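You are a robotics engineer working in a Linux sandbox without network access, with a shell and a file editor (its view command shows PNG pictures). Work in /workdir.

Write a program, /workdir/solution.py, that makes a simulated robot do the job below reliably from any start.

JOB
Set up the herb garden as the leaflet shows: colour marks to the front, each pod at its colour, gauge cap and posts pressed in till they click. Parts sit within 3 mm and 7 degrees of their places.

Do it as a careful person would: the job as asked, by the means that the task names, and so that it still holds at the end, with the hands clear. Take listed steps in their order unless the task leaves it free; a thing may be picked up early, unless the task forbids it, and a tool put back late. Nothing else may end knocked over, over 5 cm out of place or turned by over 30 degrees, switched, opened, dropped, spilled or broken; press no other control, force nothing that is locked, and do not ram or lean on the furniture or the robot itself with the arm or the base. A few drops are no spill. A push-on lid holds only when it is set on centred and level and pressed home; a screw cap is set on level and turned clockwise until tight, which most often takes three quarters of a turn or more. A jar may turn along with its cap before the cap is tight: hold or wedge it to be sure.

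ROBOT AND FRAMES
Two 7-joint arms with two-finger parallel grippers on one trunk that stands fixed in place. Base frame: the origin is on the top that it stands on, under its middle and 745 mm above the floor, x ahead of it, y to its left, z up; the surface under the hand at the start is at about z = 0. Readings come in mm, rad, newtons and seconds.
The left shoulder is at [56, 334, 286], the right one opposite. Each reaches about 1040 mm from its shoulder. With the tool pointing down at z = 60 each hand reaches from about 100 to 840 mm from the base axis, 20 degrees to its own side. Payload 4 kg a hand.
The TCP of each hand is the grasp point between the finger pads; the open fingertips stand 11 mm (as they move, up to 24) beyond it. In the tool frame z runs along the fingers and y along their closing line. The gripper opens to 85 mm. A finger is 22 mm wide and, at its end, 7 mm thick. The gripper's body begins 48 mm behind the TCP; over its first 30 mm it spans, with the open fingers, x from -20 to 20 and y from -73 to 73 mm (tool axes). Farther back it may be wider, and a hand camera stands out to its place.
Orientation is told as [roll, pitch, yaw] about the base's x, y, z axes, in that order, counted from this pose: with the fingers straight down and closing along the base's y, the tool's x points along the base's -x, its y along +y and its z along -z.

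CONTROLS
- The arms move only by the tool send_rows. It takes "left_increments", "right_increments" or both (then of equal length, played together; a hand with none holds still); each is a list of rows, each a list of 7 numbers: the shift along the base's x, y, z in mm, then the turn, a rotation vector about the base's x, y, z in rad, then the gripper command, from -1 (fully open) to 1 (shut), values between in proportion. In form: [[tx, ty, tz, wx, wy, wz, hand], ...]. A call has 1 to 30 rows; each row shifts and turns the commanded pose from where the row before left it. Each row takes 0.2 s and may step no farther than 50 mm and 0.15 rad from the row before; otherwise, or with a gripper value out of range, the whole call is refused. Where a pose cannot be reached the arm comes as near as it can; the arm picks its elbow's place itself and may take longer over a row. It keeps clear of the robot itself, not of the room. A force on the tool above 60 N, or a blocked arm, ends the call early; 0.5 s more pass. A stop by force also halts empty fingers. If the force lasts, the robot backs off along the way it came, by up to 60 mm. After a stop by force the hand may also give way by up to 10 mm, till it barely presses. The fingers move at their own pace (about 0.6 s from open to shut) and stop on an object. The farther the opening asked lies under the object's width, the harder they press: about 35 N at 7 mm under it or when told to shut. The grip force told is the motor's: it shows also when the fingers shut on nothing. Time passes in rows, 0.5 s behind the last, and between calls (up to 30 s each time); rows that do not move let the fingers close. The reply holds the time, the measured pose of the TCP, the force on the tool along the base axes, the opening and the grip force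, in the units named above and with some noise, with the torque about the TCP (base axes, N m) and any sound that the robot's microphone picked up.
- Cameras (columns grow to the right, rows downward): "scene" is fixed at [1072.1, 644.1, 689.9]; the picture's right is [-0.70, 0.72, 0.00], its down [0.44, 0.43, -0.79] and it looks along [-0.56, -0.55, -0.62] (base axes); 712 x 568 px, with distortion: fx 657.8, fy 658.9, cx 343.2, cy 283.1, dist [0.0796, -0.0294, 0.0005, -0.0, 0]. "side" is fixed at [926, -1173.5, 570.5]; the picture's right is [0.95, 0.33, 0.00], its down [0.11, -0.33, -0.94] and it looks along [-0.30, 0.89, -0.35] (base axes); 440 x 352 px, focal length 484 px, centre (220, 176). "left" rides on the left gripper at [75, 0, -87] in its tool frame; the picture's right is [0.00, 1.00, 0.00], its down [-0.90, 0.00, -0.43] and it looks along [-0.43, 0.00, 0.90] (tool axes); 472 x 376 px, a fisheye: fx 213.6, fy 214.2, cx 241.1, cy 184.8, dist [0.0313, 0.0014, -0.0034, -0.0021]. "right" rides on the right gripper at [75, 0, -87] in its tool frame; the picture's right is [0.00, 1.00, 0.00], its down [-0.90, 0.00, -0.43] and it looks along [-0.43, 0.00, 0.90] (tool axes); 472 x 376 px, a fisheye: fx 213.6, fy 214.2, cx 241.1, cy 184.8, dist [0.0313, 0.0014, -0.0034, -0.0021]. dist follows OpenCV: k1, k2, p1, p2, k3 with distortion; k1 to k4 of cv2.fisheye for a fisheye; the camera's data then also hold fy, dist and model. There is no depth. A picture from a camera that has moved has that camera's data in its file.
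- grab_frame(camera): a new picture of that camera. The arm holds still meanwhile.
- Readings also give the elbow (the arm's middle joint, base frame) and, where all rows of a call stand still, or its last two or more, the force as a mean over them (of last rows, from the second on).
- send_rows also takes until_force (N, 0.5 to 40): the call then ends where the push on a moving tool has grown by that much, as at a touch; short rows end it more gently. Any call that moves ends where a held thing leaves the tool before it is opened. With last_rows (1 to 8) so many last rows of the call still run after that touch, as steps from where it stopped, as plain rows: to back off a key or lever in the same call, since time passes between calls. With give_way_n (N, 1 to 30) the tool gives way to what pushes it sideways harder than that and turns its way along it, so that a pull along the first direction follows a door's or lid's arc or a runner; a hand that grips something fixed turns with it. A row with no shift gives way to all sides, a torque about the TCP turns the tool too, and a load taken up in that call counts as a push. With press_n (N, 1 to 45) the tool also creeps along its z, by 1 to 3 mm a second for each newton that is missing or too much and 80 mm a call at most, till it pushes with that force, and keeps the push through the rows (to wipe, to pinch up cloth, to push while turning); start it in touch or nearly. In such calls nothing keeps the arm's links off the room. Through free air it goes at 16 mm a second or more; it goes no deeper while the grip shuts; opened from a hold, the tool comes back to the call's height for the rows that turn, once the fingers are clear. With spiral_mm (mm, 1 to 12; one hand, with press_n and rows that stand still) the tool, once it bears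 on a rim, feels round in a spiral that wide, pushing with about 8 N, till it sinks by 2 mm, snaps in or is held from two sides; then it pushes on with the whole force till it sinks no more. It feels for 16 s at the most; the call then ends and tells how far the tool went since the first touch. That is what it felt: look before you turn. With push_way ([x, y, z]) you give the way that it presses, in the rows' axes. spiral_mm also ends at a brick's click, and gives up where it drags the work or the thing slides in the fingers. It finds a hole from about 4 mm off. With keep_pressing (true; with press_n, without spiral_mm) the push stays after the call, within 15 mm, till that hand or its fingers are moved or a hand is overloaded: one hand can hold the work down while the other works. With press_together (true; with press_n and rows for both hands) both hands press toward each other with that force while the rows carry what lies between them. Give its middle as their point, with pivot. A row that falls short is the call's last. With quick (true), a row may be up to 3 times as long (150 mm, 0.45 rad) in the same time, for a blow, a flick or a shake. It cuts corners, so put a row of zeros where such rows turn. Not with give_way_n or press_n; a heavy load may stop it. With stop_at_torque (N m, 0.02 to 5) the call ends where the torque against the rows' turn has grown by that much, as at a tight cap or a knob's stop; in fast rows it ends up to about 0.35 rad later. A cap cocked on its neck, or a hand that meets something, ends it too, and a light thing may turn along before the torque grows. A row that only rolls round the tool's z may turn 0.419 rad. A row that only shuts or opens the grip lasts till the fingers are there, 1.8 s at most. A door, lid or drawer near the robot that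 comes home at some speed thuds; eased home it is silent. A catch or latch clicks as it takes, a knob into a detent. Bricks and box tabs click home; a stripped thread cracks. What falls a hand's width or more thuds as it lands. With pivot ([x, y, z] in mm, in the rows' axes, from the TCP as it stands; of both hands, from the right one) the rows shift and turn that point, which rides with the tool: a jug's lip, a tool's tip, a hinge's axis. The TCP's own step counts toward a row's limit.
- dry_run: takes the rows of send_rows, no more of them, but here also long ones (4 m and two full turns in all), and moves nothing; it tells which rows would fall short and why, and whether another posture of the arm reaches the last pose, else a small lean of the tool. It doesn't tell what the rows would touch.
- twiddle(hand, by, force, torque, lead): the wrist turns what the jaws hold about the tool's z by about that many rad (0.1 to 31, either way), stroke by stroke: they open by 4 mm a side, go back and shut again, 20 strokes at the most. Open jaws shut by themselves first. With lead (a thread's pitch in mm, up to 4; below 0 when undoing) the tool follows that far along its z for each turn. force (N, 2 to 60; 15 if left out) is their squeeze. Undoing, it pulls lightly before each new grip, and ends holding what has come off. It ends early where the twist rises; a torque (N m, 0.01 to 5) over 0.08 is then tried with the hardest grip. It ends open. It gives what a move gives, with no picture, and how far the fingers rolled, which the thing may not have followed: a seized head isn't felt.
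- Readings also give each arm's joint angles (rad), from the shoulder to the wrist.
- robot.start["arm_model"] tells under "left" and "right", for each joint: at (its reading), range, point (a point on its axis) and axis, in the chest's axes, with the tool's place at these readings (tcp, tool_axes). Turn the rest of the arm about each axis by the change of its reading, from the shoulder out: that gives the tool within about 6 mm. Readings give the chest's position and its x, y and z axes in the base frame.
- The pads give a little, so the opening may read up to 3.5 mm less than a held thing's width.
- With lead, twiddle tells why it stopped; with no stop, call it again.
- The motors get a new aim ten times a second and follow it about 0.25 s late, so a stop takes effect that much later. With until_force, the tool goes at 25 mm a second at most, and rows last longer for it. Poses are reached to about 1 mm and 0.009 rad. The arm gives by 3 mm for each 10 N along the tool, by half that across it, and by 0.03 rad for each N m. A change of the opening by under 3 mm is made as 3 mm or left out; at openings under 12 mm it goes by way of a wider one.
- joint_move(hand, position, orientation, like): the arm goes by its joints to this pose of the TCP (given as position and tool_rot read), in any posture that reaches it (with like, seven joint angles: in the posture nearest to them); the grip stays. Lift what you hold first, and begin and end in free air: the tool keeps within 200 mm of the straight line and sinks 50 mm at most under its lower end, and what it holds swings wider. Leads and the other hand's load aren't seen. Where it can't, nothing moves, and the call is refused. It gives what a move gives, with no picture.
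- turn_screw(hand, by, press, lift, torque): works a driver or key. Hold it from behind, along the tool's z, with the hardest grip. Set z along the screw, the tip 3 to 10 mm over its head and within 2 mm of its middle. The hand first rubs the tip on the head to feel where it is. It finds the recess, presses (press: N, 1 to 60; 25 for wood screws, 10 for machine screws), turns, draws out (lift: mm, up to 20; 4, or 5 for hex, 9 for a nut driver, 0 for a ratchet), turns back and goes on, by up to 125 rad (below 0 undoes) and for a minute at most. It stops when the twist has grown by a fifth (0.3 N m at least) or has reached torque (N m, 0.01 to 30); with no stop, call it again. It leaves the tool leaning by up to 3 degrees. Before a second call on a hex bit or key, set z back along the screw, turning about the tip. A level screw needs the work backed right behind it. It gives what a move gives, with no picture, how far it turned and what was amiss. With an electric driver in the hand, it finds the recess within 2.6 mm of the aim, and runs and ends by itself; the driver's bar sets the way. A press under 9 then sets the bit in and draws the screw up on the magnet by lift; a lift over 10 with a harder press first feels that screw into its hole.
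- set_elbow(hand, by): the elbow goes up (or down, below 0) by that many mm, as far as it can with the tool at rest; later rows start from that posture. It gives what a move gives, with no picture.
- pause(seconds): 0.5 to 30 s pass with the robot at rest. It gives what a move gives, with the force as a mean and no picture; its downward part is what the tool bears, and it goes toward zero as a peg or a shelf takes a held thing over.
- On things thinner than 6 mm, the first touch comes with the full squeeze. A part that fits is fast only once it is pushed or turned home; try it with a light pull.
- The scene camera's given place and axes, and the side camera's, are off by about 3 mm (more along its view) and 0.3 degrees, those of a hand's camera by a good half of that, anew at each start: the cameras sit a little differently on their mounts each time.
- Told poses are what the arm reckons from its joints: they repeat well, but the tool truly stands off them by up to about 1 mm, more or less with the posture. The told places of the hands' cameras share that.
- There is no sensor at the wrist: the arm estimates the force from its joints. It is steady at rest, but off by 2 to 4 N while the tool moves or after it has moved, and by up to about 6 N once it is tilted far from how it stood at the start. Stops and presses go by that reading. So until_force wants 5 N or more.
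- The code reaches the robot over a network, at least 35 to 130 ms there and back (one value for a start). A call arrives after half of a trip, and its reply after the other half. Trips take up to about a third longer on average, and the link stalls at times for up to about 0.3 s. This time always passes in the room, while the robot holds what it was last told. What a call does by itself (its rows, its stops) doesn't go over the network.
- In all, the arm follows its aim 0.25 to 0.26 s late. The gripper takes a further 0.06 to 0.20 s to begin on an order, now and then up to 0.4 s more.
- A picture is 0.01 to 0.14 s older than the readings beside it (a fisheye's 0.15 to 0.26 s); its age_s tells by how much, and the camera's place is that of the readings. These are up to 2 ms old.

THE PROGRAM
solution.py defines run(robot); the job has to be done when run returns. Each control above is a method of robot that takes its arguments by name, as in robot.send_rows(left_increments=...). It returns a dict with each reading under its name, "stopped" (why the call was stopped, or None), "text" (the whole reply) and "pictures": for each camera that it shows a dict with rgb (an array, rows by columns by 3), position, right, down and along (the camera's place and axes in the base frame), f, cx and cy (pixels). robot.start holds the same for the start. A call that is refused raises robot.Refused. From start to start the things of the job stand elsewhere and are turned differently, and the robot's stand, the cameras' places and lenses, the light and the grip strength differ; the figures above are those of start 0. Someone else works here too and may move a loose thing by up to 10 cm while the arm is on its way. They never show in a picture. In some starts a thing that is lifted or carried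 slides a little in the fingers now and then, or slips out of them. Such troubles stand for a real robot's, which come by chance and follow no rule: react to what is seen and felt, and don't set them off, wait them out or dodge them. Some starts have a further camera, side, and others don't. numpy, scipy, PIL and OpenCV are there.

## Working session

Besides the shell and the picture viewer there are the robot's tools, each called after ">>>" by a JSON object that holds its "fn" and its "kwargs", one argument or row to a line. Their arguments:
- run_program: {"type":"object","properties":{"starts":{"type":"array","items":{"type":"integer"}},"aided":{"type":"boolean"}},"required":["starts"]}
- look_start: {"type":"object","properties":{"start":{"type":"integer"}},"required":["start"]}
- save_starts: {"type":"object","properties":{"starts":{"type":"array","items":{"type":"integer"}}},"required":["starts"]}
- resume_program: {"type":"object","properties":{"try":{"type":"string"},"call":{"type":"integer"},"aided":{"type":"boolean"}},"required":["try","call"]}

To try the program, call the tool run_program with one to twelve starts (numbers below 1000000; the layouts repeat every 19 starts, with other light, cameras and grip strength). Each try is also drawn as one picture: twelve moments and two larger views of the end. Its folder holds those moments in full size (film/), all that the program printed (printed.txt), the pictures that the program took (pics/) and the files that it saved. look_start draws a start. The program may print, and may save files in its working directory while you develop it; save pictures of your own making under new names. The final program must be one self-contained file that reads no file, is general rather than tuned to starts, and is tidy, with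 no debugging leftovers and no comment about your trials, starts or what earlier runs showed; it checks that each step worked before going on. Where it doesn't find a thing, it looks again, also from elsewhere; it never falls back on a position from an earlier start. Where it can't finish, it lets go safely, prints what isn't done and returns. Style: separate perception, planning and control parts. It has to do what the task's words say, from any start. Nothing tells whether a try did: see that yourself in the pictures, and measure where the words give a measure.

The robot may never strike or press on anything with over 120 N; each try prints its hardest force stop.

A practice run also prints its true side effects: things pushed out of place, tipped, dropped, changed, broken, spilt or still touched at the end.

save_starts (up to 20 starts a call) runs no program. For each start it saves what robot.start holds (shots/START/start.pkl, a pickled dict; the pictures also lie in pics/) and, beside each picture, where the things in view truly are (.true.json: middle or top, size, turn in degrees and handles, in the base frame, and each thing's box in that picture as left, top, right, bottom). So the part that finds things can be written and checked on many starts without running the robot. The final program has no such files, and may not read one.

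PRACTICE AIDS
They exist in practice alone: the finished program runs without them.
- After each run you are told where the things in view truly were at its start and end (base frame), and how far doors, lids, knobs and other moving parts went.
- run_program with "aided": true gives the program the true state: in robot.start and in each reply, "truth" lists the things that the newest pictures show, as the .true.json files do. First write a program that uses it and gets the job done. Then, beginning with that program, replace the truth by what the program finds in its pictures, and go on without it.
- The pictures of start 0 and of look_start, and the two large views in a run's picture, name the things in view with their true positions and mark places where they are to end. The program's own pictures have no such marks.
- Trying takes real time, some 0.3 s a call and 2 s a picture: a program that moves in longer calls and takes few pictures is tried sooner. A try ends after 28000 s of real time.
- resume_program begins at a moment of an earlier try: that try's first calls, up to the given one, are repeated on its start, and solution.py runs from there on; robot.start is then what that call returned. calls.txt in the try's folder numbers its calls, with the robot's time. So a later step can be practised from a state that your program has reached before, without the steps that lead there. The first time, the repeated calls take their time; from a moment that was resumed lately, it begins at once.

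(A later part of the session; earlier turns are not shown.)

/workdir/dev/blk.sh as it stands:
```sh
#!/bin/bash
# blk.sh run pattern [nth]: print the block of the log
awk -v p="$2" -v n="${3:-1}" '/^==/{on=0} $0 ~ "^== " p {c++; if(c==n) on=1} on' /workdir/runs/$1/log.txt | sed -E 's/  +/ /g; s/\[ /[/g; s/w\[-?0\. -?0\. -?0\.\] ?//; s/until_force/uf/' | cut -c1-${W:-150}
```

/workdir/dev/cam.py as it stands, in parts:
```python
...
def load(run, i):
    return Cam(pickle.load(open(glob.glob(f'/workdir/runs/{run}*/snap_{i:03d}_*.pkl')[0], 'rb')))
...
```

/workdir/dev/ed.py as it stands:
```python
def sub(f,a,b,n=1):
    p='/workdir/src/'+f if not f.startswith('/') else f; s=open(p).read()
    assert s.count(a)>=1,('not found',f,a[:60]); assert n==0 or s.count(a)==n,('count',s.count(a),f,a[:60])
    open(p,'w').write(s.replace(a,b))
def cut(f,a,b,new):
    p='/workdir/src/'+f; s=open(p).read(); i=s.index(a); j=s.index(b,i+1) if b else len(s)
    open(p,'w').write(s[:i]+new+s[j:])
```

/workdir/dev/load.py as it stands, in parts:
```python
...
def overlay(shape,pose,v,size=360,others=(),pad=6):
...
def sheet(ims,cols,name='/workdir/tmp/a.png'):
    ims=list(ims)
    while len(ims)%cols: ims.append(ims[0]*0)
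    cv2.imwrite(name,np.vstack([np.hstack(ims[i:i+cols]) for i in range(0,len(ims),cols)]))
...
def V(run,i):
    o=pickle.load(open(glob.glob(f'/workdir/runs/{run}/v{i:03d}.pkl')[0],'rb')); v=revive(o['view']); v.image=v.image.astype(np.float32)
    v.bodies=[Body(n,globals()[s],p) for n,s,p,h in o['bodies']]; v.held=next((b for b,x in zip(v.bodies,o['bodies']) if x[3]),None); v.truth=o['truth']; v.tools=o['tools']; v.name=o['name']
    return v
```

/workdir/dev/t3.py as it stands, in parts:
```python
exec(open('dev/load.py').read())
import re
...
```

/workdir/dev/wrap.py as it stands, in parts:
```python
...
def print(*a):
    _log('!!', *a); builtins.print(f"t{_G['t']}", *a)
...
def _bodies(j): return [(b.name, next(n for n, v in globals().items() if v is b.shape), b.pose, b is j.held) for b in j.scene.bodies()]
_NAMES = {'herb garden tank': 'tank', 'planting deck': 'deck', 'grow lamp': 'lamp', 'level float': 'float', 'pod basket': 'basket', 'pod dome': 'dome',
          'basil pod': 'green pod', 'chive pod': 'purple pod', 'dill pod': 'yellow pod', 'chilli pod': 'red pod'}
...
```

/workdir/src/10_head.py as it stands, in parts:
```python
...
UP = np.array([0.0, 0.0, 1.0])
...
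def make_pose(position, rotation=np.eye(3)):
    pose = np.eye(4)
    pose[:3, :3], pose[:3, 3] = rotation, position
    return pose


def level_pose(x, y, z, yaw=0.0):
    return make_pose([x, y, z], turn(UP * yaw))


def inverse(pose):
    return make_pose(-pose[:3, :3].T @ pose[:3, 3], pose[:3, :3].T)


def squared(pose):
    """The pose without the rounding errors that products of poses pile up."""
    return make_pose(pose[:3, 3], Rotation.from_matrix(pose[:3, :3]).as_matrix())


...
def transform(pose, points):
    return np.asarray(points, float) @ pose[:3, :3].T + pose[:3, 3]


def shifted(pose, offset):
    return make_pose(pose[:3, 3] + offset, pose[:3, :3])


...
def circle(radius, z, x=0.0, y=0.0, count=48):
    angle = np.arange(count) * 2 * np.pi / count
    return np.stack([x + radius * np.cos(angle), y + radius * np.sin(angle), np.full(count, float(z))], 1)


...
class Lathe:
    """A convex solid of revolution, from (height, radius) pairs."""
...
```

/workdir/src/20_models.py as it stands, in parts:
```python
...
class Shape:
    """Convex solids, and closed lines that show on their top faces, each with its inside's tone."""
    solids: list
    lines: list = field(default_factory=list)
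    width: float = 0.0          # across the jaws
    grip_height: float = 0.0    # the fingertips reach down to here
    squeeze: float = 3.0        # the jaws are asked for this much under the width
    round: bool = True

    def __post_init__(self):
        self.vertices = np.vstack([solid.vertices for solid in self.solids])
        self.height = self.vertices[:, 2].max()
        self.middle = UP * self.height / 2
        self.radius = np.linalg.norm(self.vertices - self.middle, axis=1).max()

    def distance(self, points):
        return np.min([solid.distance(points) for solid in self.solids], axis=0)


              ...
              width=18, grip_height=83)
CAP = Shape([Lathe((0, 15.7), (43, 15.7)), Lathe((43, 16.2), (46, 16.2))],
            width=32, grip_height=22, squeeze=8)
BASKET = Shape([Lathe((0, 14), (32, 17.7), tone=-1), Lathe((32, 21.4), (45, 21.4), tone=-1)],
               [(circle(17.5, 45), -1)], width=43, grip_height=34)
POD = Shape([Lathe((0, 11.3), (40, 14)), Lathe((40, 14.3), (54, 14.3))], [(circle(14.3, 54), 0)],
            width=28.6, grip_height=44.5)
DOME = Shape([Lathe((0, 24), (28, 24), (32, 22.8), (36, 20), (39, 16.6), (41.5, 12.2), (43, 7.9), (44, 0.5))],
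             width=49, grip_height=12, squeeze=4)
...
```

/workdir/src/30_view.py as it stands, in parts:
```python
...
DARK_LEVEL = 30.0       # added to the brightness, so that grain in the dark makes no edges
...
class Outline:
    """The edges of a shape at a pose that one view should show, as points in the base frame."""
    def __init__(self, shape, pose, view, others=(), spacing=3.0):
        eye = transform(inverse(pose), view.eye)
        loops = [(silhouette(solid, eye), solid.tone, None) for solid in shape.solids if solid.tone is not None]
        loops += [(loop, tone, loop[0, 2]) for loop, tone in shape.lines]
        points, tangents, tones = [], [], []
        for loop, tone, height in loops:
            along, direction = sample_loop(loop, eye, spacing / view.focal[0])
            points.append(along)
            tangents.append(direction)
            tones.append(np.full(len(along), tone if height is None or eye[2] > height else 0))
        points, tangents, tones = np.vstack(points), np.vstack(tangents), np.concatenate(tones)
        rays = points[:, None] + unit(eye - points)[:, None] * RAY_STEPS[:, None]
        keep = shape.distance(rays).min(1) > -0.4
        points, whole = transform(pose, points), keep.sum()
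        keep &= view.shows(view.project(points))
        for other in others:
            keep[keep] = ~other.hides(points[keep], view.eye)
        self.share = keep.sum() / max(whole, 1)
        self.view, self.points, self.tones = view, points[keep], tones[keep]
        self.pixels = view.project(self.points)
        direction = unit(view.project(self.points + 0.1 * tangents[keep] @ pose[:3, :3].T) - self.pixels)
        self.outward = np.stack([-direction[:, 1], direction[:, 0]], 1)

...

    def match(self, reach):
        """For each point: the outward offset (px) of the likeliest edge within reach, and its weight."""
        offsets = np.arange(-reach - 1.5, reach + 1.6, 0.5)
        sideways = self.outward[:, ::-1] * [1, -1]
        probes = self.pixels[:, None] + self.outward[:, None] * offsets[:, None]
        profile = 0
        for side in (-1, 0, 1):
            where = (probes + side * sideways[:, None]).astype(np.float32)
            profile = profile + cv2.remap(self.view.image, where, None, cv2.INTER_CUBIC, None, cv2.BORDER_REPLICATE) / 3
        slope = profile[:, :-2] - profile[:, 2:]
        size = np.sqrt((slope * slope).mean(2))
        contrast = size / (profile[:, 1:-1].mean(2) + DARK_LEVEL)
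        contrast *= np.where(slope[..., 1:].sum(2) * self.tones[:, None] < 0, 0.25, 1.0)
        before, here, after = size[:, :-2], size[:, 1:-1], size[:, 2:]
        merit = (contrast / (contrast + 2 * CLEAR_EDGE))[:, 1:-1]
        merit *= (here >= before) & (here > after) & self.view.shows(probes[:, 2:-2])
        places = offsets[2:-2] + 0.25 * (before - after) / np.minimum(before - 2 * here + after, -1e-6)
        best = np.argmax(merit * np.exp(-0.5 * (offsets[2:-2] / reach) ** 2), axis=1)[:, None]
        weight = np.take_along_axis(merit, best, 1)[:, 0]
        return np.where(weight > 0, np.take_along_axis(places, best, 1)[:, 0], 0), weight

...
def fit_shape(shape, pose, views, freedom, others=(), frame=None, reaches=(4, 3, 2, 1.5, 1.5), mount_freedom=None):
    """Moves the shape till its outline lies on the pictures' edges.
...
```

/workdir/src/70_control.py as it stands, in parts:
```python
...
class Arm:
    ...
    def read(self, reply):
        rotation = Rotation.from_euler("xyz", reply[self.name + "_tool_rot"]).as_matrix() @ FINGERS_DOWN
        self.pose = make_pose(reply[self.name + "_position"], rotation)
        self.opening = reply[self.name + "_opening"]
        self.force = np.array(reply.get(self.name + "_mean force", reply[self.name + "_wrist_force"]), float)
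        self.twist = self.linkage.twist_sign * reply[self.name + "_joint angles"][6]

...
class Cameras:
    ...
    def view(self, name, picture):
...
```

View /workdir/tmp/a.png

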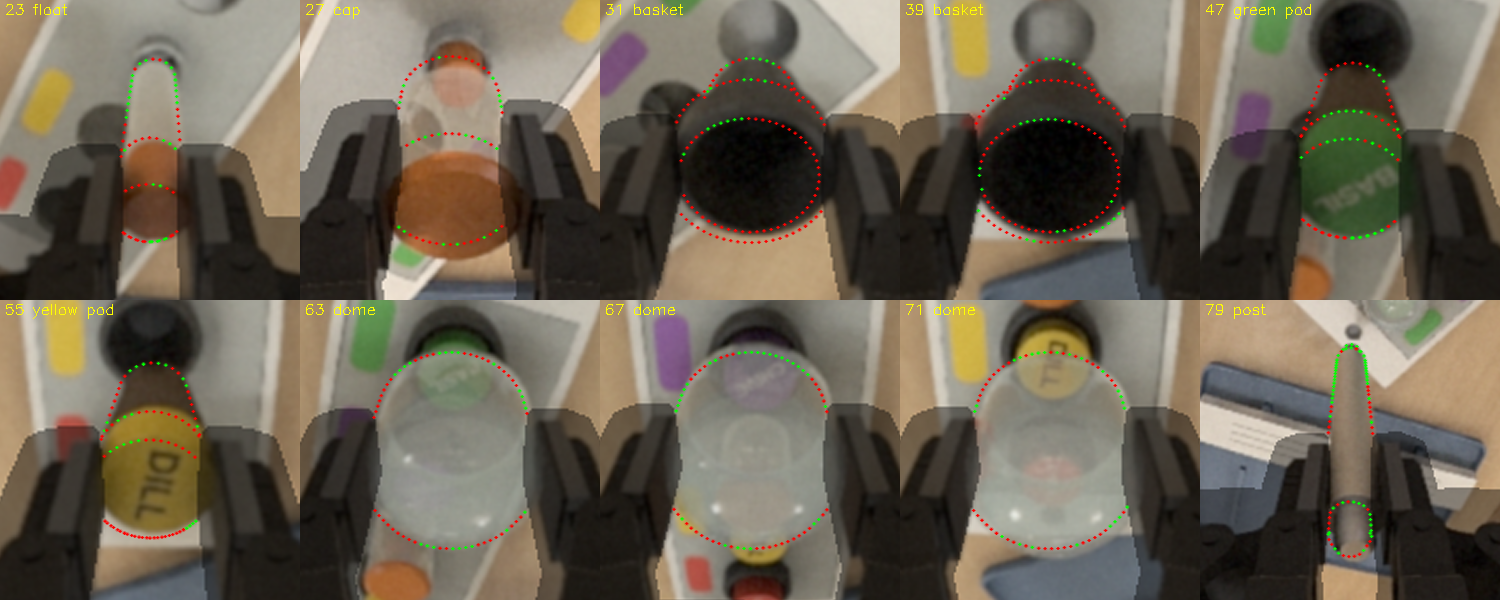

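```bash
cd /workdir && dev/blk.sh 009_start1 cap | head -20; dev/blk.sh 009_start2 cap | grep -E "refine|tank frame|seated"; grep -E "^   (cap|post|float)" runs/009_start*/log.txt | cut -c1-100; cat > dev/t4.py <<'E'
exec(open('dev/load.py').read())
ims=[]
for a in sys.argv[1:]:
    run,n,name=a.split(':'); n=int(n); v=V(run,n); w=V(run,n+1); 
    bs=[b for b in (w if w.held is None else v).bodies if b.name==name.replace('_',' ')]; tcp=v.tools[v.name][0][:3,3] if v.name in v.tools else np.zeros(3)
    b=min(bs,key=lambda b:np.linalg.norm(b.middle-tcp))
    im=overlay(b.shape,b.pose,v,360,pad=14); cv2.putText(im,a,(4,14),0,.5,(0,255,255),1); ims.append(im)
sheet(ims,4)
E
python dev/t4.py 009_start1:25:cap 009_start1:26:cap 009_start2:25:cap 009_start2:26:cap 009_start1:65:dome 009_start1:66:dome 009_start2:62:dome 009_start2:63:dome
```

```text
== cap 0 t112.4 cpu 31
 choose cap [582. -437. 4.] right pitch 0.0 cost 1.1
 #76 t115.7 r n11 d[124.7 -0.9 -246.4] w[0. -0. 1185.] -> [534.5, -484.2, 117.4] F[0.7 0.3 1.4] o85.3/0.0 
 pic 25 right #77
 refine True cap edge 0.75 [584. -438.1 2.7] yaw -0.00 tilt [-0. -0.]
 #78 t117.2 r n4 d[49.1 46.5 -29.3] -> [583.7, -437.5, 87.9] F[1.2 0.5 -0.5] o45.9/0.1 
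 pic 26 right #79
 refine True cap edge 0.65 [583.8 -438. 2.4] yaw -0.00 tilt [1. -1.]
 #80 t119.8 r n9 d[0. 0. -40.3] {'uf': 8.0} -> [583.7, -438.2, 47.0] F[0. -1.1 0.8] o45.9/0.1 
 #81 t121.0 r n1 d[0. 0. 0.] -> [583.7, -438.1, 47.1] F[0. -1.1 0.9] o31.6/27.8 
 #82 t122.2 r n3 d[0. 0. 25.] -> [583.9, -437.6, 73.1] F[0.7 0.4 -0.7] o31.6/28.5 
 #83 t125.7 l n14 d[-31.8 460.1 220.8] w[2. -0. 1659.] -> [428.9, 409.3, 363.1] F[-0.9 -0.9 0. ] o26.9/0.0 
 #85 t129.5 r n16 d[-123.5 389.3 84.1] w[-3. 4. 894.] -> [459.9, -49.2, 156.7] F[-0.4 1.2 -0.2] o31.6/27.7 
 pic 27 right #86
 held True 0.36/0.30/59 moved [-0. -0. -0.] [0. -0. -0.]
 garden True 0.78/0.73/709 [461.8 -48.9 -0.2] yaw 66.23 tilt [2. 0.]
 #87 t130.7 r n2 d[2.5 -0.7 -8. ] -> [461.7, -49.3, 149.1] F[0.9 1.1 -1.7] o31.6/27.6 
 part in tank frame [-0.4 0.4 104.6] yaw -14.95 tilt [-0. -1.] 0.52
 #88 t132.9 r n8 d[0. 0. -39.6] {'uf': 8.0} -> [462.0, -49.4, 109.9] F[0.5 1.9 -0.4] o31.6/27.7 
 #89 t133.9 r n1 d[0. 0. 0.] -> [462.2, -49.2, 108.8] F[0.8 2.2 -1.5] o40.8/0.0 
 refine True cap edge 0.73 [657.5 -486.4 2.6] yaw -0.00 tilt [-1. -1.]
 refine True cap edge 0.64 [657.6 -486.5 1.6] yaw -0.00 tilt [-1. -1.]
 part in tank frame [0. 0.3 106.5] yaw 134.92 tilt [-3. -1.] 0.38
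 seated True edge 0.53 0.81/0.72/74 [-0.3 -0.1 69.3] yaw 135.00 tilt [8. 0.]
runs/009_start1/log.txt:   cap [ 582.5 -437.4    4. ] yaw -0.00 tilt [-0. -0.]
runs/009_start1/log.txt:   float [333.3 298.6   3.6] yaw 0.00 tilt [-0.  0.]
runs/009_start1/log.txt:   post [331.5 373.2   4.3] yaw -0.00 tilt [-0. -1.]
runs/009_start1/log.txt:   post [334.7 223.3   4.4] yaw 0.00 tilt [ 0. -1.]
runs/009_start2/log.txt:   cap [ 657.6 -486.4    3.4] yaw -0.00 tilt [-1. -1.]
runs/009_start2/log.txt:   float [394.4 253.4   3.4] yaw 0.00 tilt [ 0. -0.]
runs/009_start2/log.txt:   post [394.9 328.4   4.5] yaw -0.00 tilt [-1. -0.]
runs/009_start2/log.txt:   post [393.5 177.9   4.1] yaw -0.00 tilt [-1. -2.]
```

View /workdir/tmp/a.png

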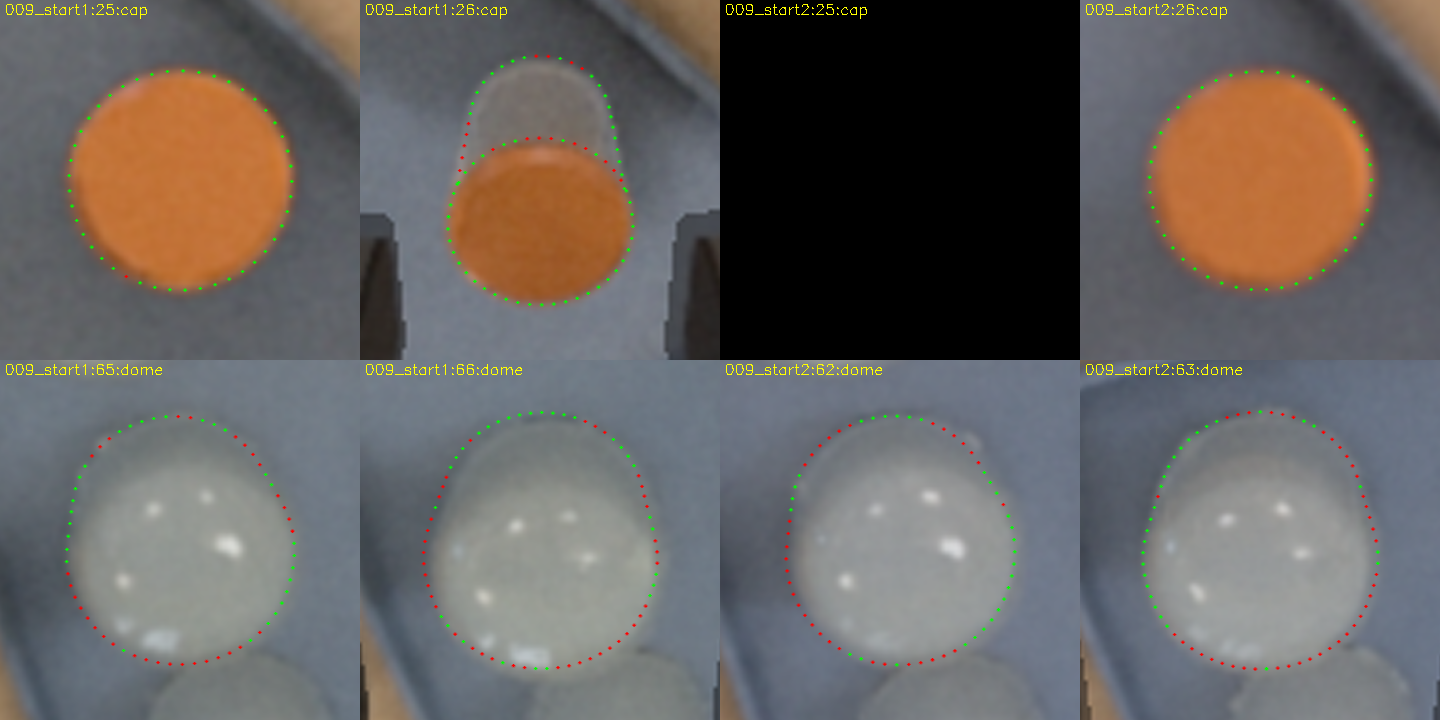

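```bash
cd /workdir && cat > dev/t5.py <<'E'
exec(open('dev/load.py').read())
import re
def picks(run,name):
    out=[]
    for blk in open(f'runs/{run}/log.txt').read().split('== ')[1:]:
        head=blk.split('\n')[0]
        if name in head and 'refine' in blk:
            ns=[int(n) for n in re.findall(r'pic (\d+)',blk)][:3]
            m=re.findall(r'refine True \w+[ a-z]*(?:edge [0-9.]+ )?\[([^\]]*)\]',blk)
            if len(m)<2: continue
            ns=[int(n) for n in re.findall(r'pic (\d+) \w+ #\d+\n(?:.*ODD.*\n)*  refine',blk)][:2]
            out.append((run,ns,np.array(m[1].split(),float)))
    return out
if __name__=='__main__':
  ims=[]
  for run in ('008_start0','009_start1','009_start2'):
    for r,ns,p in picks(run,'dome')[:2]:
        for n in ns:
            v=V(r,n); t=min([t for t in v.truth if t['name']=='pod dome'],key=lambda t:np.linalg.norm(np.array(t['centre'][:2])-p[:2]))
            pose=level_pose(*t['centre'][:2],4); o=Outline(DOME,pose,v)
            lo,hi=o.pixels.min(0)-12,o.pixels.max(0)+12; c=(lo+hi)/2; s=360/(hi-lo).max(); A=np.array([[s,0,180-s*c[0]],[0,s,180-s*c[1]]])
            im=cv2.warpAffine(v.image[...,::-1],A,(360,360),flags=cv2.INTER_CUBIC); a,b=np.percentile(im,[3,97]); im=((im-a)/(b-a)*255).clip(0,255).astype(np.uint8)
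            for q in o.pixels[::3]*s+A[:,2]: cv2.circle(im,(int(q[0]),int(q[1])),1,(0,0,255),-1)
            ims.append(im)
  print(t)
  sheet(ims,4)
E
python dev/t5.py
```

```text
{'name': 'pod dome', 'centre': [588.0, 326.0, 26.0], 'size': [49.0, 49.0, 44.0], 'yaw': 89.0, 'tilt': 0, 'foot_top_z': [4.0, 48.0]}
```

View /workdir/tmp/a.png

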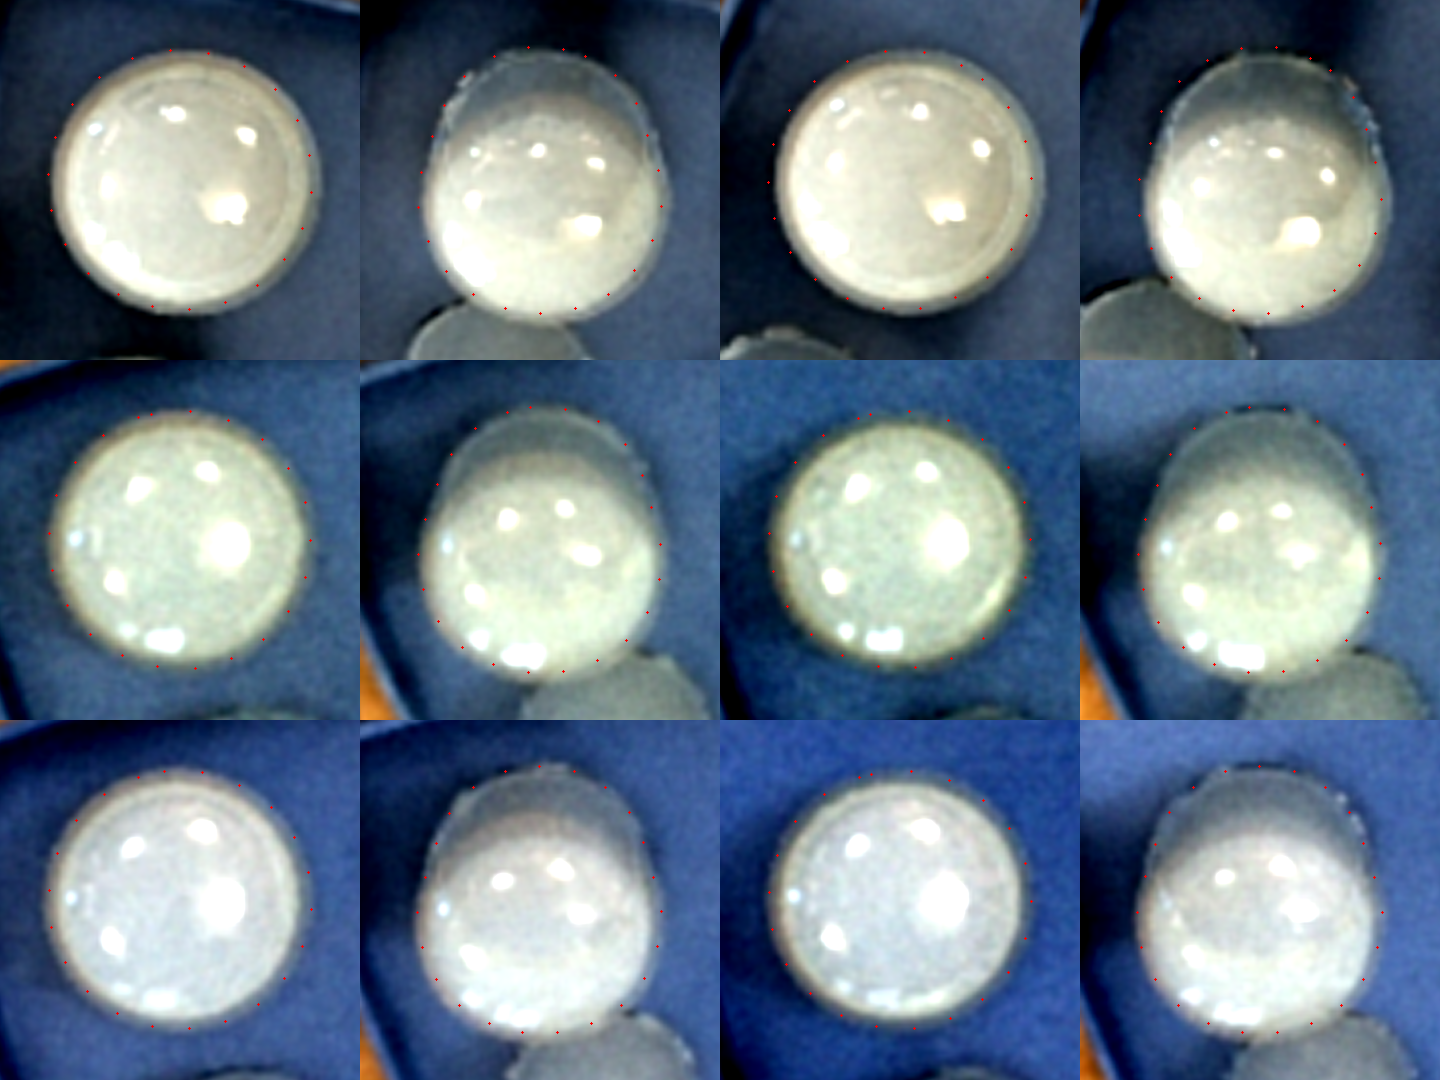

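```bash
cd /workdir && cat > tmp/e1.py <<'E'
exec(open('/workdir/dev/ed.py').read())
sub('20_models.py', '''    round: bool = True
''', '''    round: bool = True
    softness: float = 0.0       # its outline is blurred over about this much
''')
sub('30_view.py', '''        self.view, self.points, self.tones = view, points[keep], tones[keep]
''', '''        self.view, self.points, self.tones = view, points[keep], tones[keep]
        self.blur = shape.softness * view.focal[0] / np.linalg.norm(eye - shape.middle)
''')
cut('30_view.py', '    def match(self', '        slope = profile', '''    def match(self, reach):
        """For each point: the outward offset (px) of the likeliest edge within reach, and its weight."""
        reach, margin = reach + self.blur / 2, int(4 * self.blur)
        offsets = 0.5 * np.arange(-int(2 * reach) - 3 - margin, int(2 * reach) + 4 + margin)
        sideways = self.outward[:, ::-1] * [1, -1]
        probes = self.pixels[:, None] + self.outward[:, None] * offsets[:, None]
        profile = 0
        for side in (-1, 0, 1):
            where = (probes + side * sideways[:, None]).astype(np.float32)
            profile = profile + cv2.remap(self.view.image, where, None, cv2.INTER_CUBIC, None, cv2.BORDER_REPLICATE) / 3
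        if margin:
            profile = ndimage.gaussian_filter1d(profile, 2 * self.blur, axis=1)[:, margin:-margin]
            offsets, probes = offsets[margin:-margin], probes[:, margin:-margin]
''')
sub('30_view.py', "        contrast = size / (profile[:, 1:-1].mean(2) + DARK_LEVEL)\n", "        contrast = size * np.hypot(1, self.blur) / (profile[:, 1:-1].mean(2) + DARK_LEVEL)\n")
E
python tmp/e1.py; cat > dev/t6.py <<'E'
exec(open('dev/t5.py').read().split("if __name__")[0])
runs=('008_start0','009_start1','009_start2')
def data(name,tn):
    D=[]
    for run in runs:
        for r,ns,p in picks(run,name):
            vs=[V(r,n) for n in ns]
            t=min([t for t in vs[0].truth if t['name']==tn],key=lambda t:np.linalg.norm(np.array(t['centre'][:2])-p[:2]))['centre'][:2] if tn else p[:2]
            D.append((vs,np.array(t),p))
    return D
def ev(shape,D,show=False):
    R=[];E=[]
    for vs,t,p in D:
        ps=[]
        for use in (vs,vs[:1],vs[1:]):
            f=fit_shape(shape,level_pose(*t,4),use,(3,3,.01,1e-4,1e-4,1e-6),reaches=(3,2,1.5)); ps.append(f.pose)
            if not show: break
        for v in vs:
            g,w=Outline(shape,ps[0],v).match(2); R.append(np.mean(np.where(w>.1,np.minimum(g*g,2),2)))
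        if show:
            fz=fit_shape(shape,ps[0],vs,(3,3,3,1e-4,1e-4,1e-6),reaches=(3,2,1.5))
            print('both-truth',ps[0][:2,3]-t,'old',p[:2]-t,'v1-v2',(ps[1]-ps[2])[:2,3],'free z',fz.pose[2,3].round(1),'sup',round(fz.support,2))
    return np.mean(R)
def opt(make,x,D,steps=(1,.5,.25)):
    x=np.array(x,float); best=ev(make(x),D)
    for s in steps:
        for rep in range(2):
            for i in range(len(x)):
                for d in (s,-s):
                    y=x.copy(); y[i]+=d; e=ev(make(y),D)
                    if e<best: best,x=e,y; break
    print(x,best); ev(make(x),D,True)
D=data('dome','pod dome')
for soft in (0.9,):
    opt(lambda x: Shape([Lathe((0,x[0]),(28,x[1]),(34,x[2]),(39,x[3]),(42.5,x[4]),(44,.5))],softness=soft),[24,23.3,21,16.3,9.5],D)
D=data('cap',None)
opt(lambda x: Shape([Lathe((0,x[0]),(x[1],x[0])),Lathe((x[1],x[2]),(x[3],x[2]))]),[15.7,43,16.2,46],D)
E
time python dev/t6.py
```

```text
[23.5  22.55 22.   16.3   9.5 ] 0.7047404740827315
both-truth [-0.06  0.09] old [-0.1 -1.2] v1-v2 [-0.61  0.3 ] free z 4.9 sup 0.66
both-truth [-0.51 -0.9 ] old [ 0.7 -1.7] v1-v2 [0.03 0.23] free z 3.9 sup 0.63
both-truth [-0.21 -0.32] old [ 0.  -1.4] v1-v2 [0.22 0.18] free z 4.7 sup 0.71
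both-truth [-0.17 -0.3 ] old [ 0.  -0.8] v1-v2 [0.09 0.78] free z 4.5 sup 0.79
both-truth [0.55 0.21] old [-0.1 -0.3] v1-v2 [ 0.27 -0.06] free z 4.3 sup 0.58
both-truth [0.55 0.59] old [-2.   1.7] v1-v2 [-1.92 -0.12] free z 1.0 sup 0.57
both-truth [0.29 0.57] old [ 0.5 -0.2] v1-v2 [-1.62  0.3 ] free z 4.1 sup 0.48
both-truth [ 0.37 -0.2 ] old [ 1.4 -0.5] v1-v2 [ 1.16 -1.6 ] free z 3.8 sup 0.49
both-truth [1.29 0.98] old [0.2 0.4] v1-v2 [ 0.7  -0.34] free z 4.8 sup 0.65
both-truth [1.12 0.69] old [1.7 0.1] v1-v2 [-1.58 -0.54] free z 4.2 sup 0.55
both-truth [0.44 1.79] old [-0.6  2.3] v1-v2 [ 0.46 -0.34] free z 3.9 sup 0.61
both-truth [-0.86  0.97] old [0.  0.6] v1-v2 [ 1.8 -0.3] free z 3.5 sup 0.55
[16.2 43.5 16.2 43.5] 0.1472479983448682
both-truth [-0.    0.01] old [0. 0.] v1-v2 [0.19 0.01] free z 4.2 sup 0.89
both-truth [ 0.08 -0.13] old [0. 0.] v1-v2 [0.61 0.3 ] free z 4.8 sup 0.94
both-truth [0. 0.] old [0. 0.] v1-v2 [-0.35  0.01] free z 3.7 sup 0.94
real	0m16.060s
user	0m15.937s
sys	0m0.127s
```

```bash
cd /workdir && python - <<'E'
s=open('dev/t6.py').read().split("D=data('dome'")[0]
exec(s)
D=data('dome','pod dome')
for soft,x in ((0,[24,24,22,16.6,9.7]),(.6,[23.8,23,22,16.3,9.5]),(.9,[23.5,22.6,22,16.3,9.5]),(1.3,[23.5,22.6,22,16.3,9.5]),(1.8,[23.5,22.6,22,16.3,9.5]),(1.3,[23.8,23.3,21.5,16.3,9.5])):
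    sh=Shape([Lathe((0,x[0]),(28,x[1]),(34,x[2]),(39,x[3]),(42.5,x[4]),(44,.5))],softness=soft); out=[]
    for vs,t,p in D:
        T=vs[1].tools[vs[1].name][0][:2,:2]
        out.append([(fit_shape(sh,level_pose(*(t+d),4),use,(3,3,.3,1e-3,1e-3,1e-6),reaches=(3,2,1.5)).pose[:2,3]-t)@T for use in (vs,vs[:1],vs[1:]) for d in ([1.2,1.2],[-1.2,-1.2])])
    out=np.array(out).reshape(len(D),3,2,2); m=out.mean(2); r=m.reshape(3,4,3,2); 
    print(soft,x,'mean (tool xy) both/v1/v2',m.mean(0).round(2).tolist(),'scatter within run',(r-r.mean(1,keepdims=True)).std((0,1,3)).round(2),'v1-v2 sd',(m[:,1]-m[:,2]).std(0).round(2),'start dependence',np.abs(out[:,:,0]-out[:,:,1]).mean((0,2)).round(2))
E
```

```text
0 [24, 24, 22, 16.6, 9.7] mean (tool xy) both/v1/v2 [[-0.28, 0.36], [0.02, 0.14], [-0.4, 0.31]] scatter within run [0.34 0.38 0.33] v1-v2 sd [0.69 0.49] start dependence [1.39 1.83 1.26]
0.6 [23.8, 23, 22, 16.3, 9.5] mean (tool xy) both/v1/v2 [[-0.33, 0.05], [-0.29, -0.17], [-0.43, -0.08]] scatter within run [0.56 0.37 0.53] v1-v2 sd [0.82 0.66] start dependence [0.94 1.19 0.66]
0.9 [23.5, 22.6, 22, 16.3, 9.5] mean (tool xy) both/v1/v2 [[0.03, -0.33], [-0.08, -0.3], [-0.07, -0.21]] scatter within run [0.58 0.49 0.62] v1-v2 sd [0.85 0.49] start dependence [0.17 0.6  0.39]
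1.3 [23.5, 22.6, 22, 16.3, 9.5] mean (tool xy) both/v1/v2 [[0.11, -0.1], [-0.05, -0.15], [0.05, -0.09]] scatter within run [0.48 0.45 0.66] v1-v2 sd [0.96 0.34] start dependence [0.06 0.41 0.13]
1.8 [23.5, 22.6, 22, 16.3, 9.5] mean (tool xy) both/v1/v2 [[0.15, 0.06], [-0.03, 0.05], [0.08, 0.05]] scatter within run [0.42 0.42 0.56] v1-v2 sd [0.87 0.25] start dependence [0.08 0.36 0.08]
1.3 [23.8, 23.3, 21.5, 16.3, 9.5] mean (tool xy) both/v1/v2 [[-0.02, 0.17], [-0.06, 0.06], [-0.46, 0.09]] scatter within run [0.56 0.4  0.68] v1-v2 sd [0.87 0.43] start dependence [0.25 0.77 0.1 ]
```

```bash
cd /workdir && cat > tmp/e1.py <<'E'
exec(open('/workdir/dev/ed.py').read())
cut('20_models.py','CAP = Shape','BASKET =','''CAP = Shape([Lathe((0, 16.2), (43.6, 16.2))], [(circle(16.2, 43.6), 0)], width=32, grip_height=24, squeeze=8)
''')
cut('20_models.py','DOME = Shape','POST =','''DOME = Shape([Lathe((0, 23.6), (28, 22.7), (34, 22), (39, 16.3), (42.5, 9.5), (44, 0.5))],
             width=49, grip_height=12, squeeze=4, softness=1.6)
''')
E
python tmp/e1.py; cat > dev/t7.py <<'E'
exec(open('dev/load.py').read())
import re
def helds(run):
    out=[]
    for blk in open(f'runs/{run}/log.txt').read().split('== ')[1:]:
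        for n in re.findall(r'pic (\d+) \w+ #\d+\n(?:    .*\n)*  held',blk): out.append(int(n))
    return out
if __name__=='__main__':
  for run in sys.argv[1:]:
    for n in helds(run):
        v=V(run,n); b=v.held; tool=v.tools[v.name][0]; pose=squared(b.pose)
        fr=make_pose(transform(tool,UP*14),tool[:3,:3])
        f0=fit_shape(b.shape,pose,[v],(.01,1.5,.01,.003,.0001,1e-6),(),fr,reaches=(3,2,1.5))
        f=fit_shape(b.shape,f0.pose,[v],(2,.5,3,.003,.03,1e-6 if b.shape.round else .02),(),fr,reaches=(6,4,3,2,1.5))
        d=inverse(fr)@f.pose@inverse(pose)@fr
        t=[t for t in v.truth if np.linalg.norm(np.array(t['centre'])-b.middle)<8 and abs(t['size'][2]-b.shape.height)<2]
        print(run[-2:],n,b.name[-6:].ljust(6),f'{f0.support:.2f}->{f.support:.2f}',d[:3,3].round(1),'tilt',round(1000*Rotation.from_matrix(d[:3,:3]).as_rotvec()[1]),'true',((np.array(t[0]['centre'])-b.middle)@tool[:3,:3]).round(1) if t else '')
E
python dev/t7.py 008_start0 009_start1 009_start2 | sed -E 's/\[ +/[/g; s/  +/ /g' | paste - - | column -t -s $'\t'
```

```text
bash: column: command not found
```

```bash
cd /workdir && python dev/t7.py 008_start0 009_start1 009_start2 | sed -E 's/\[ +/[/g; s/  +/ /g' | paste -d'|' - - 
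```

```text
t0 19 deck 0.81->0.88 [-0.2 -0.4 -0.1] tilt 0 true [0.7 -1.8 -0.3]|t0 24 float 0.69->0.89 [-0.5 0.4 0.8] tilt -10 true [-1.3 -0.5 0.3]
t0 29 cap 0.23->0.94 [-0. -0.5 -2.1] tilt -20 true |t0 34 basket 0.59->0.69 [-0.7 0.7 2.4] tilt 7 true [-0. -1.2 1.4]
t0 39 basket 0.68->0.72 [-0.9 0.7 2.4] tilt 2 true [-0.2 -0.9 0.2]|t0 44 basket 0.48->0.66 [0.5 0.6 0. ] tilt -15 true [0.4 -0.3 0.9]
t0 49 basket 0.58->0.64 [-0.7 0.6 2.3] tilt 5 true [0.7 -0.3 0.9]|t0 54 en pod 0.81->0.80 [0.1 0.5 0.2] tilt -6 true [0.7 -0.8 -0.2]
t0 59 le pod 0.80->0.81 [0.2 0.6 -0.4] tilt 1 true [1.2 -0.5 -0.3]|t0 64 ow pod 0.85->0.89 [-0.1 0.5 -0.1] tilt -5 true [0.7 -0.9 0.1]
t0 69 ed pod 0.81->0.78 [-0.2 0.6 0.7] tilt -3 true [0. -0.1 -0.1]|t0 74 dome 0.22->0.38 [2.3 -0.8 -0.9] tilt 7 true [0.7 -1. 2.9]
t0 79 dome 0.15->0.58 [2.1 -0.2 -0.3] tilt 4 true [0.3 -0.7 4.2]|t0 84 dome 0.18->0.44 [1.1 -0.4 0.5] tilt 2 true [-0. -0.4 2.9]
t0 89 dome 0.24->0.32 [1.7 -0.4 0.5] tilt 4 true [0.7 0.2 1.3]|t0 94 post 0.70->0.67 [-0.2 0.8 0.1] tilt 5 true 
t0 99 post 0.55->0.64 [-0.1 0.4 -0.2] tilt 11 true |t0 104 lamp 0.94->0.95 [0. -0.5 0.4] tilt 1 true [-3.2 -1.8 -0.3]
t1 19 deck 0.29->0.93 [-0.9 1.1 -0.3] tilt 2 true [-0.9 1. -0.5]|t1 23 float 0.62->0.68 [-0.2 0.6 0.9] tilt -8 true [0.2 0.8 -0.5]
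t1 27 cap 0.43->0.45 [-1.8 -0. -2.2] tilt 21 true |t1 31 basket 0.39->0.65 [-1. 1.5 3.5] tilt 12 true [0.8 1.4 1.5]
t1 35 basket 0.47->0.66 [-0.8 1.5 2.7] tilt 11 true [1.2 0.6 0.4]|t1 39 basket 0.53->0.63 [-1.2 1.5 2.7] tilt 6 true [0. 0.5 0.3]
t1 43 basket 0.66->0.64 [-0.8 1.1 2. ] tilt 6 true [-1. -0.2 0.5]|t1 47 en pod 0.76->0.86 [0.3 1.5 0.3] tilt -10 true [1.2 0.4 -0. ]
t1 51 le pod 0.76->0.86 [0.3 1.3 -0.4] tilt -13 true [0.5 0.4 -0.1]|t1 55 ow pod 0.36->0.79 [0.4 1.1 1.6] tilt -10 true [1. 0.4 1.2]
t1 59 ed pod 0.44->0.63 [0.3 0.6 1. ] tilt -8 true [1.1 -0.2 0.7]|t1 63 dome 0.14->0.29 [2. -0.6 0.4] tilt 6 true [0.8 0.7 1.7]
t1 67 dome 0.40->0.28 [2.1 -0.5 2.4] tilt 3 true [3. 1.2 -0.8]|t1 71 dome 0.28->0.38 [1. 0.8 -2.5] tilt 4 true [0.4 0.3 -0.6]
t1 75 dome 0.22->0.40 [0.7 0.7 -1.6] tilt 3 true [-0.8 1. 1. ]|t1 79 post 0.61->0.56 [-0.6 0.2 -0.6] tilt 6 true 
t1 83 post 0.65->0.68 [0. 0.9 -0.1] tilt 8 true |t1 86 post 0.67->0.82 [-0.5 1.1 -1. ] tilt -2 true 
t1 90 lamp 0.81->0.83 [-0. 1.2 0. ] tilt 2 true [-1. -0.2 -0.2]|t2 20 deck 0.60->0.61 [1.5 0.2 -0.5] tilt -5 true [-0.6 -0.1 -0.1]
t2 24 float 0.71->0.74 [-0.1 0.9 0.4] tilt -2 true [0.2 0.7 -1.1]|t2 28 cap 0.37->0.75 [1. 0. -2.3] tilt -17 true 
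t2 32 basket 0.41->0.68 [-1.2 0.2 3.7] tilt 6 true [-1.2 0.5 1.6]|t2 36 basket 0.52->0.67 [-1.1 0.1 2.3] tilt 2 true [-0.3 0.1 -0.4]
t2 40 basket 0.57->0.73 [-0.3 0.2 -0.1] tilt -17 true [-0.6 0.7 0.3]|t2 44 basket 0.27->0.55 [1. 0.1 0.4] tilt -12 true [0.4 0.3 0.1]
t2 48 en pod 0.71->0.82 [-0.3 0.3 0.1] tilt -20 true [-0.3 0.7 -0.6]|t2 52 le pod 0.77->0.79 [-0.3 0.1 0.5] tilt -13 true [0.2 0.2 -0.1]
t2 56 ow pod 0.76->0.81 [-0.1 0.1 0.3] tilt -14 true [-0.3 1.1 -0.1]|t2 60 ed pod 0.55->0.76 [-0.5 0.2 -0. ] tilt 2 true [-0.4 1.2 -0.8]
t2 64 dome 0.15->0.34 [2.1 -1.3 1. ] tilt 5 true [-0.5 0.2 3.2]|t2 68 dome 0.22->0.41 [0.5 -0.2 -2.6] tilt 3 true [-1.4 0.2 -1. ]
t2 72 dome 0.22->0.38 [0. -1.7 0.9] tilt -1 true [1. 0.4 -1.2]|t2 76 dome 0.06->0.33 [1.1 0.1 0.6] tilt 5 true [-0. 1. 1.2]
t2 84 post 0.47->0.46 [-0.2 -0.4 -0.2] tilt 2 true |t2 87 post 0.32->0.37 [-0.5 0.1 -0.3] tilt -10 true 
t2 90 post 0.24->0.48 [-1.2 0.1 -1.1] tilt -6 true |t2 93 post 0.35->0.31 [0.4 0.1 0.4] tilt 4 true 
t2 97 post 0.74->0.82 [0.2 -0. 0.1] tilt 9 true |t2 101 lamp 0.46->0.81 [0. 0. 1.4] tilt 3 true [-1.7 -0.3 0.5]
```

```bash
cd /workdir && cat > dev/t8.py <<'E'
exec(open('dev/load.py').read())
def zoom(v,shape,pose,size=480,pad=10,gamma=.55,every=2):
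    o=Outline(shape,pose,v); lo,hi=o.pixels.min(0)-pad,o.pixels.max(0)+pad; c=(lo+hi)/2; s=size/(hi-lo).max(); A=np.array([[s,0,size/2-s*c[0]],[0,s,size/2-s*c[1]]])
    im=cv2.warpAffine(v.image[...,::-1],A,(size,size),flags=cv2.INTER_CUBIC); im=(255*(im.clip(0,255)/np.percentile(im,98)).clip(0,1)**gamma).astype(np.uint8)
    for q in o.pixels[::every]*s+A[:,2]: cv2.circle(im,(int(q[0]),int(q[1])),1,(0,0,255),-1)
    return im
if __name__=='__main__':
  ims=[]
  for run,n in (('008_start0',34),('008_start0',39),('009_start1',27),('008_start0',29),('008_start0',89),('009_start1',71)):
    v=V(run,n); ims.append(zoom(v,v.held.shape,v.held.pose))
  sheet(ims,3)
E
python dev/t8.py
```

```text
(no output)
```

View /workdir/tmp/a.png

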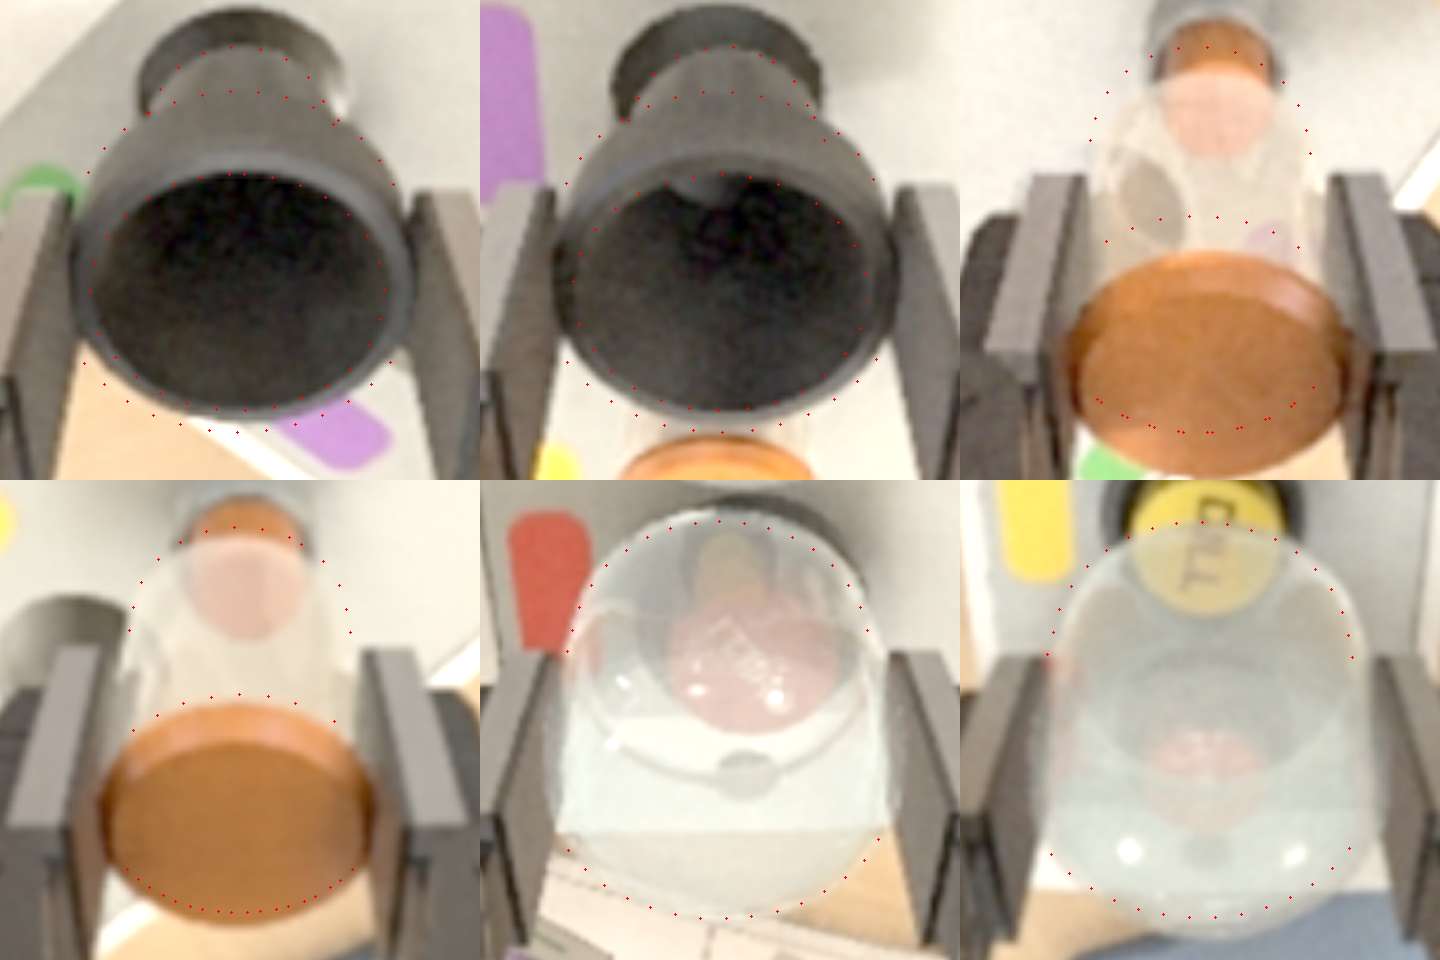

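```bash
cd /workdir && python - <<'E'
s=open('dev/t6.py').read().split("D=data('dome'")[0].replace("print(x,best); ev(make(x),D,True)","print(x,round(best,3))")
exec(s)
exec(open('dev/t7.py').read().split("if __name__")[0].split('\n',1)[1])
def heldviews(name):
    return [v for run in runs for n in helds(run) for v in [V(run,n)] if name in v.held.name and (run,n)!=('009_start1',27) and not(run=='009_start2' and 83<n<95)]
_ev=ev
def ev(shape,D,show=False):
    R=[]
    for v in H:
        tool=v.tools[v.name][0]; fr=make_pose(transform(tool,UP*14),tool[:3,:3])
        f=fit_shape(shape,v.pose0,[v],(.6,1.5,.4,.003,.003,1e-6),(),fr,reaches=(3,2,1.5))
        g,w=Outline(shape,f.pose,v).match(2); R.append(np.mean(np.where(w>.1,np.minimum(g*g,2),2)))
    return (_ev(shape,D)+np.mean(R))/2
def prep(name,tn):
    global H
    D=data(name,tn); H=heldviews(name)
    for v,(vs,t,p) in zip(H,[d for d in D if not(name=='cap' and d is D[1])]): v.pose0=shifted(squared(v.held.pose),UP*(4-p[2]))
    print(name,len(D),len(H)); return D
D=prep('basket','pod basket'); print('old',ev(BASKET,D))
opt(lambda x: Shape([Lathe((0,x[0]),(32,x[1]),tone=-1),Lathe((32,x[2]),(x[3],x[2]),(45,x[4]),tone=-1)],[(circle(x[5],45),-1)]),[14,17.7,21.4,40,20,17.5],D,(.5,.25))
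D=prep('cap',None); print('old',ev(CAP,D))
opt(lambda x: Shape([Lathe((0,x[0]),(x[1],x[0])),Lathe((x[1],x[2]),(x[3],x[2]),(x[4],x[5]))]),[15.9,39,16.2,42,44.5,15],D)
D=prep(' pod',None); print('old',ev(POD,D))
opt(lambda x: Shape([Lathe((0,x[0]),(x[1],x[2])),Lathe((x[1],x[3]),(54,x[4]))],[(circle(x[4],54),0)]),[11.3,40,14,14.3,14.3],D,(.5,.25))
E
```

```text
basket 12 12
old 0.5637661121024687
[14.   18.95 21.65 41.5  20.25 17.75] 0.357
cap 3 2
old 0.3789726727040438
[16.4  41.   15.7  44.   44.75 15.  ] 0.305
 pod 12 12
old 0.306690863511382
[10.55 39.75 14.75 14.3  14.3 ] 0.239
```

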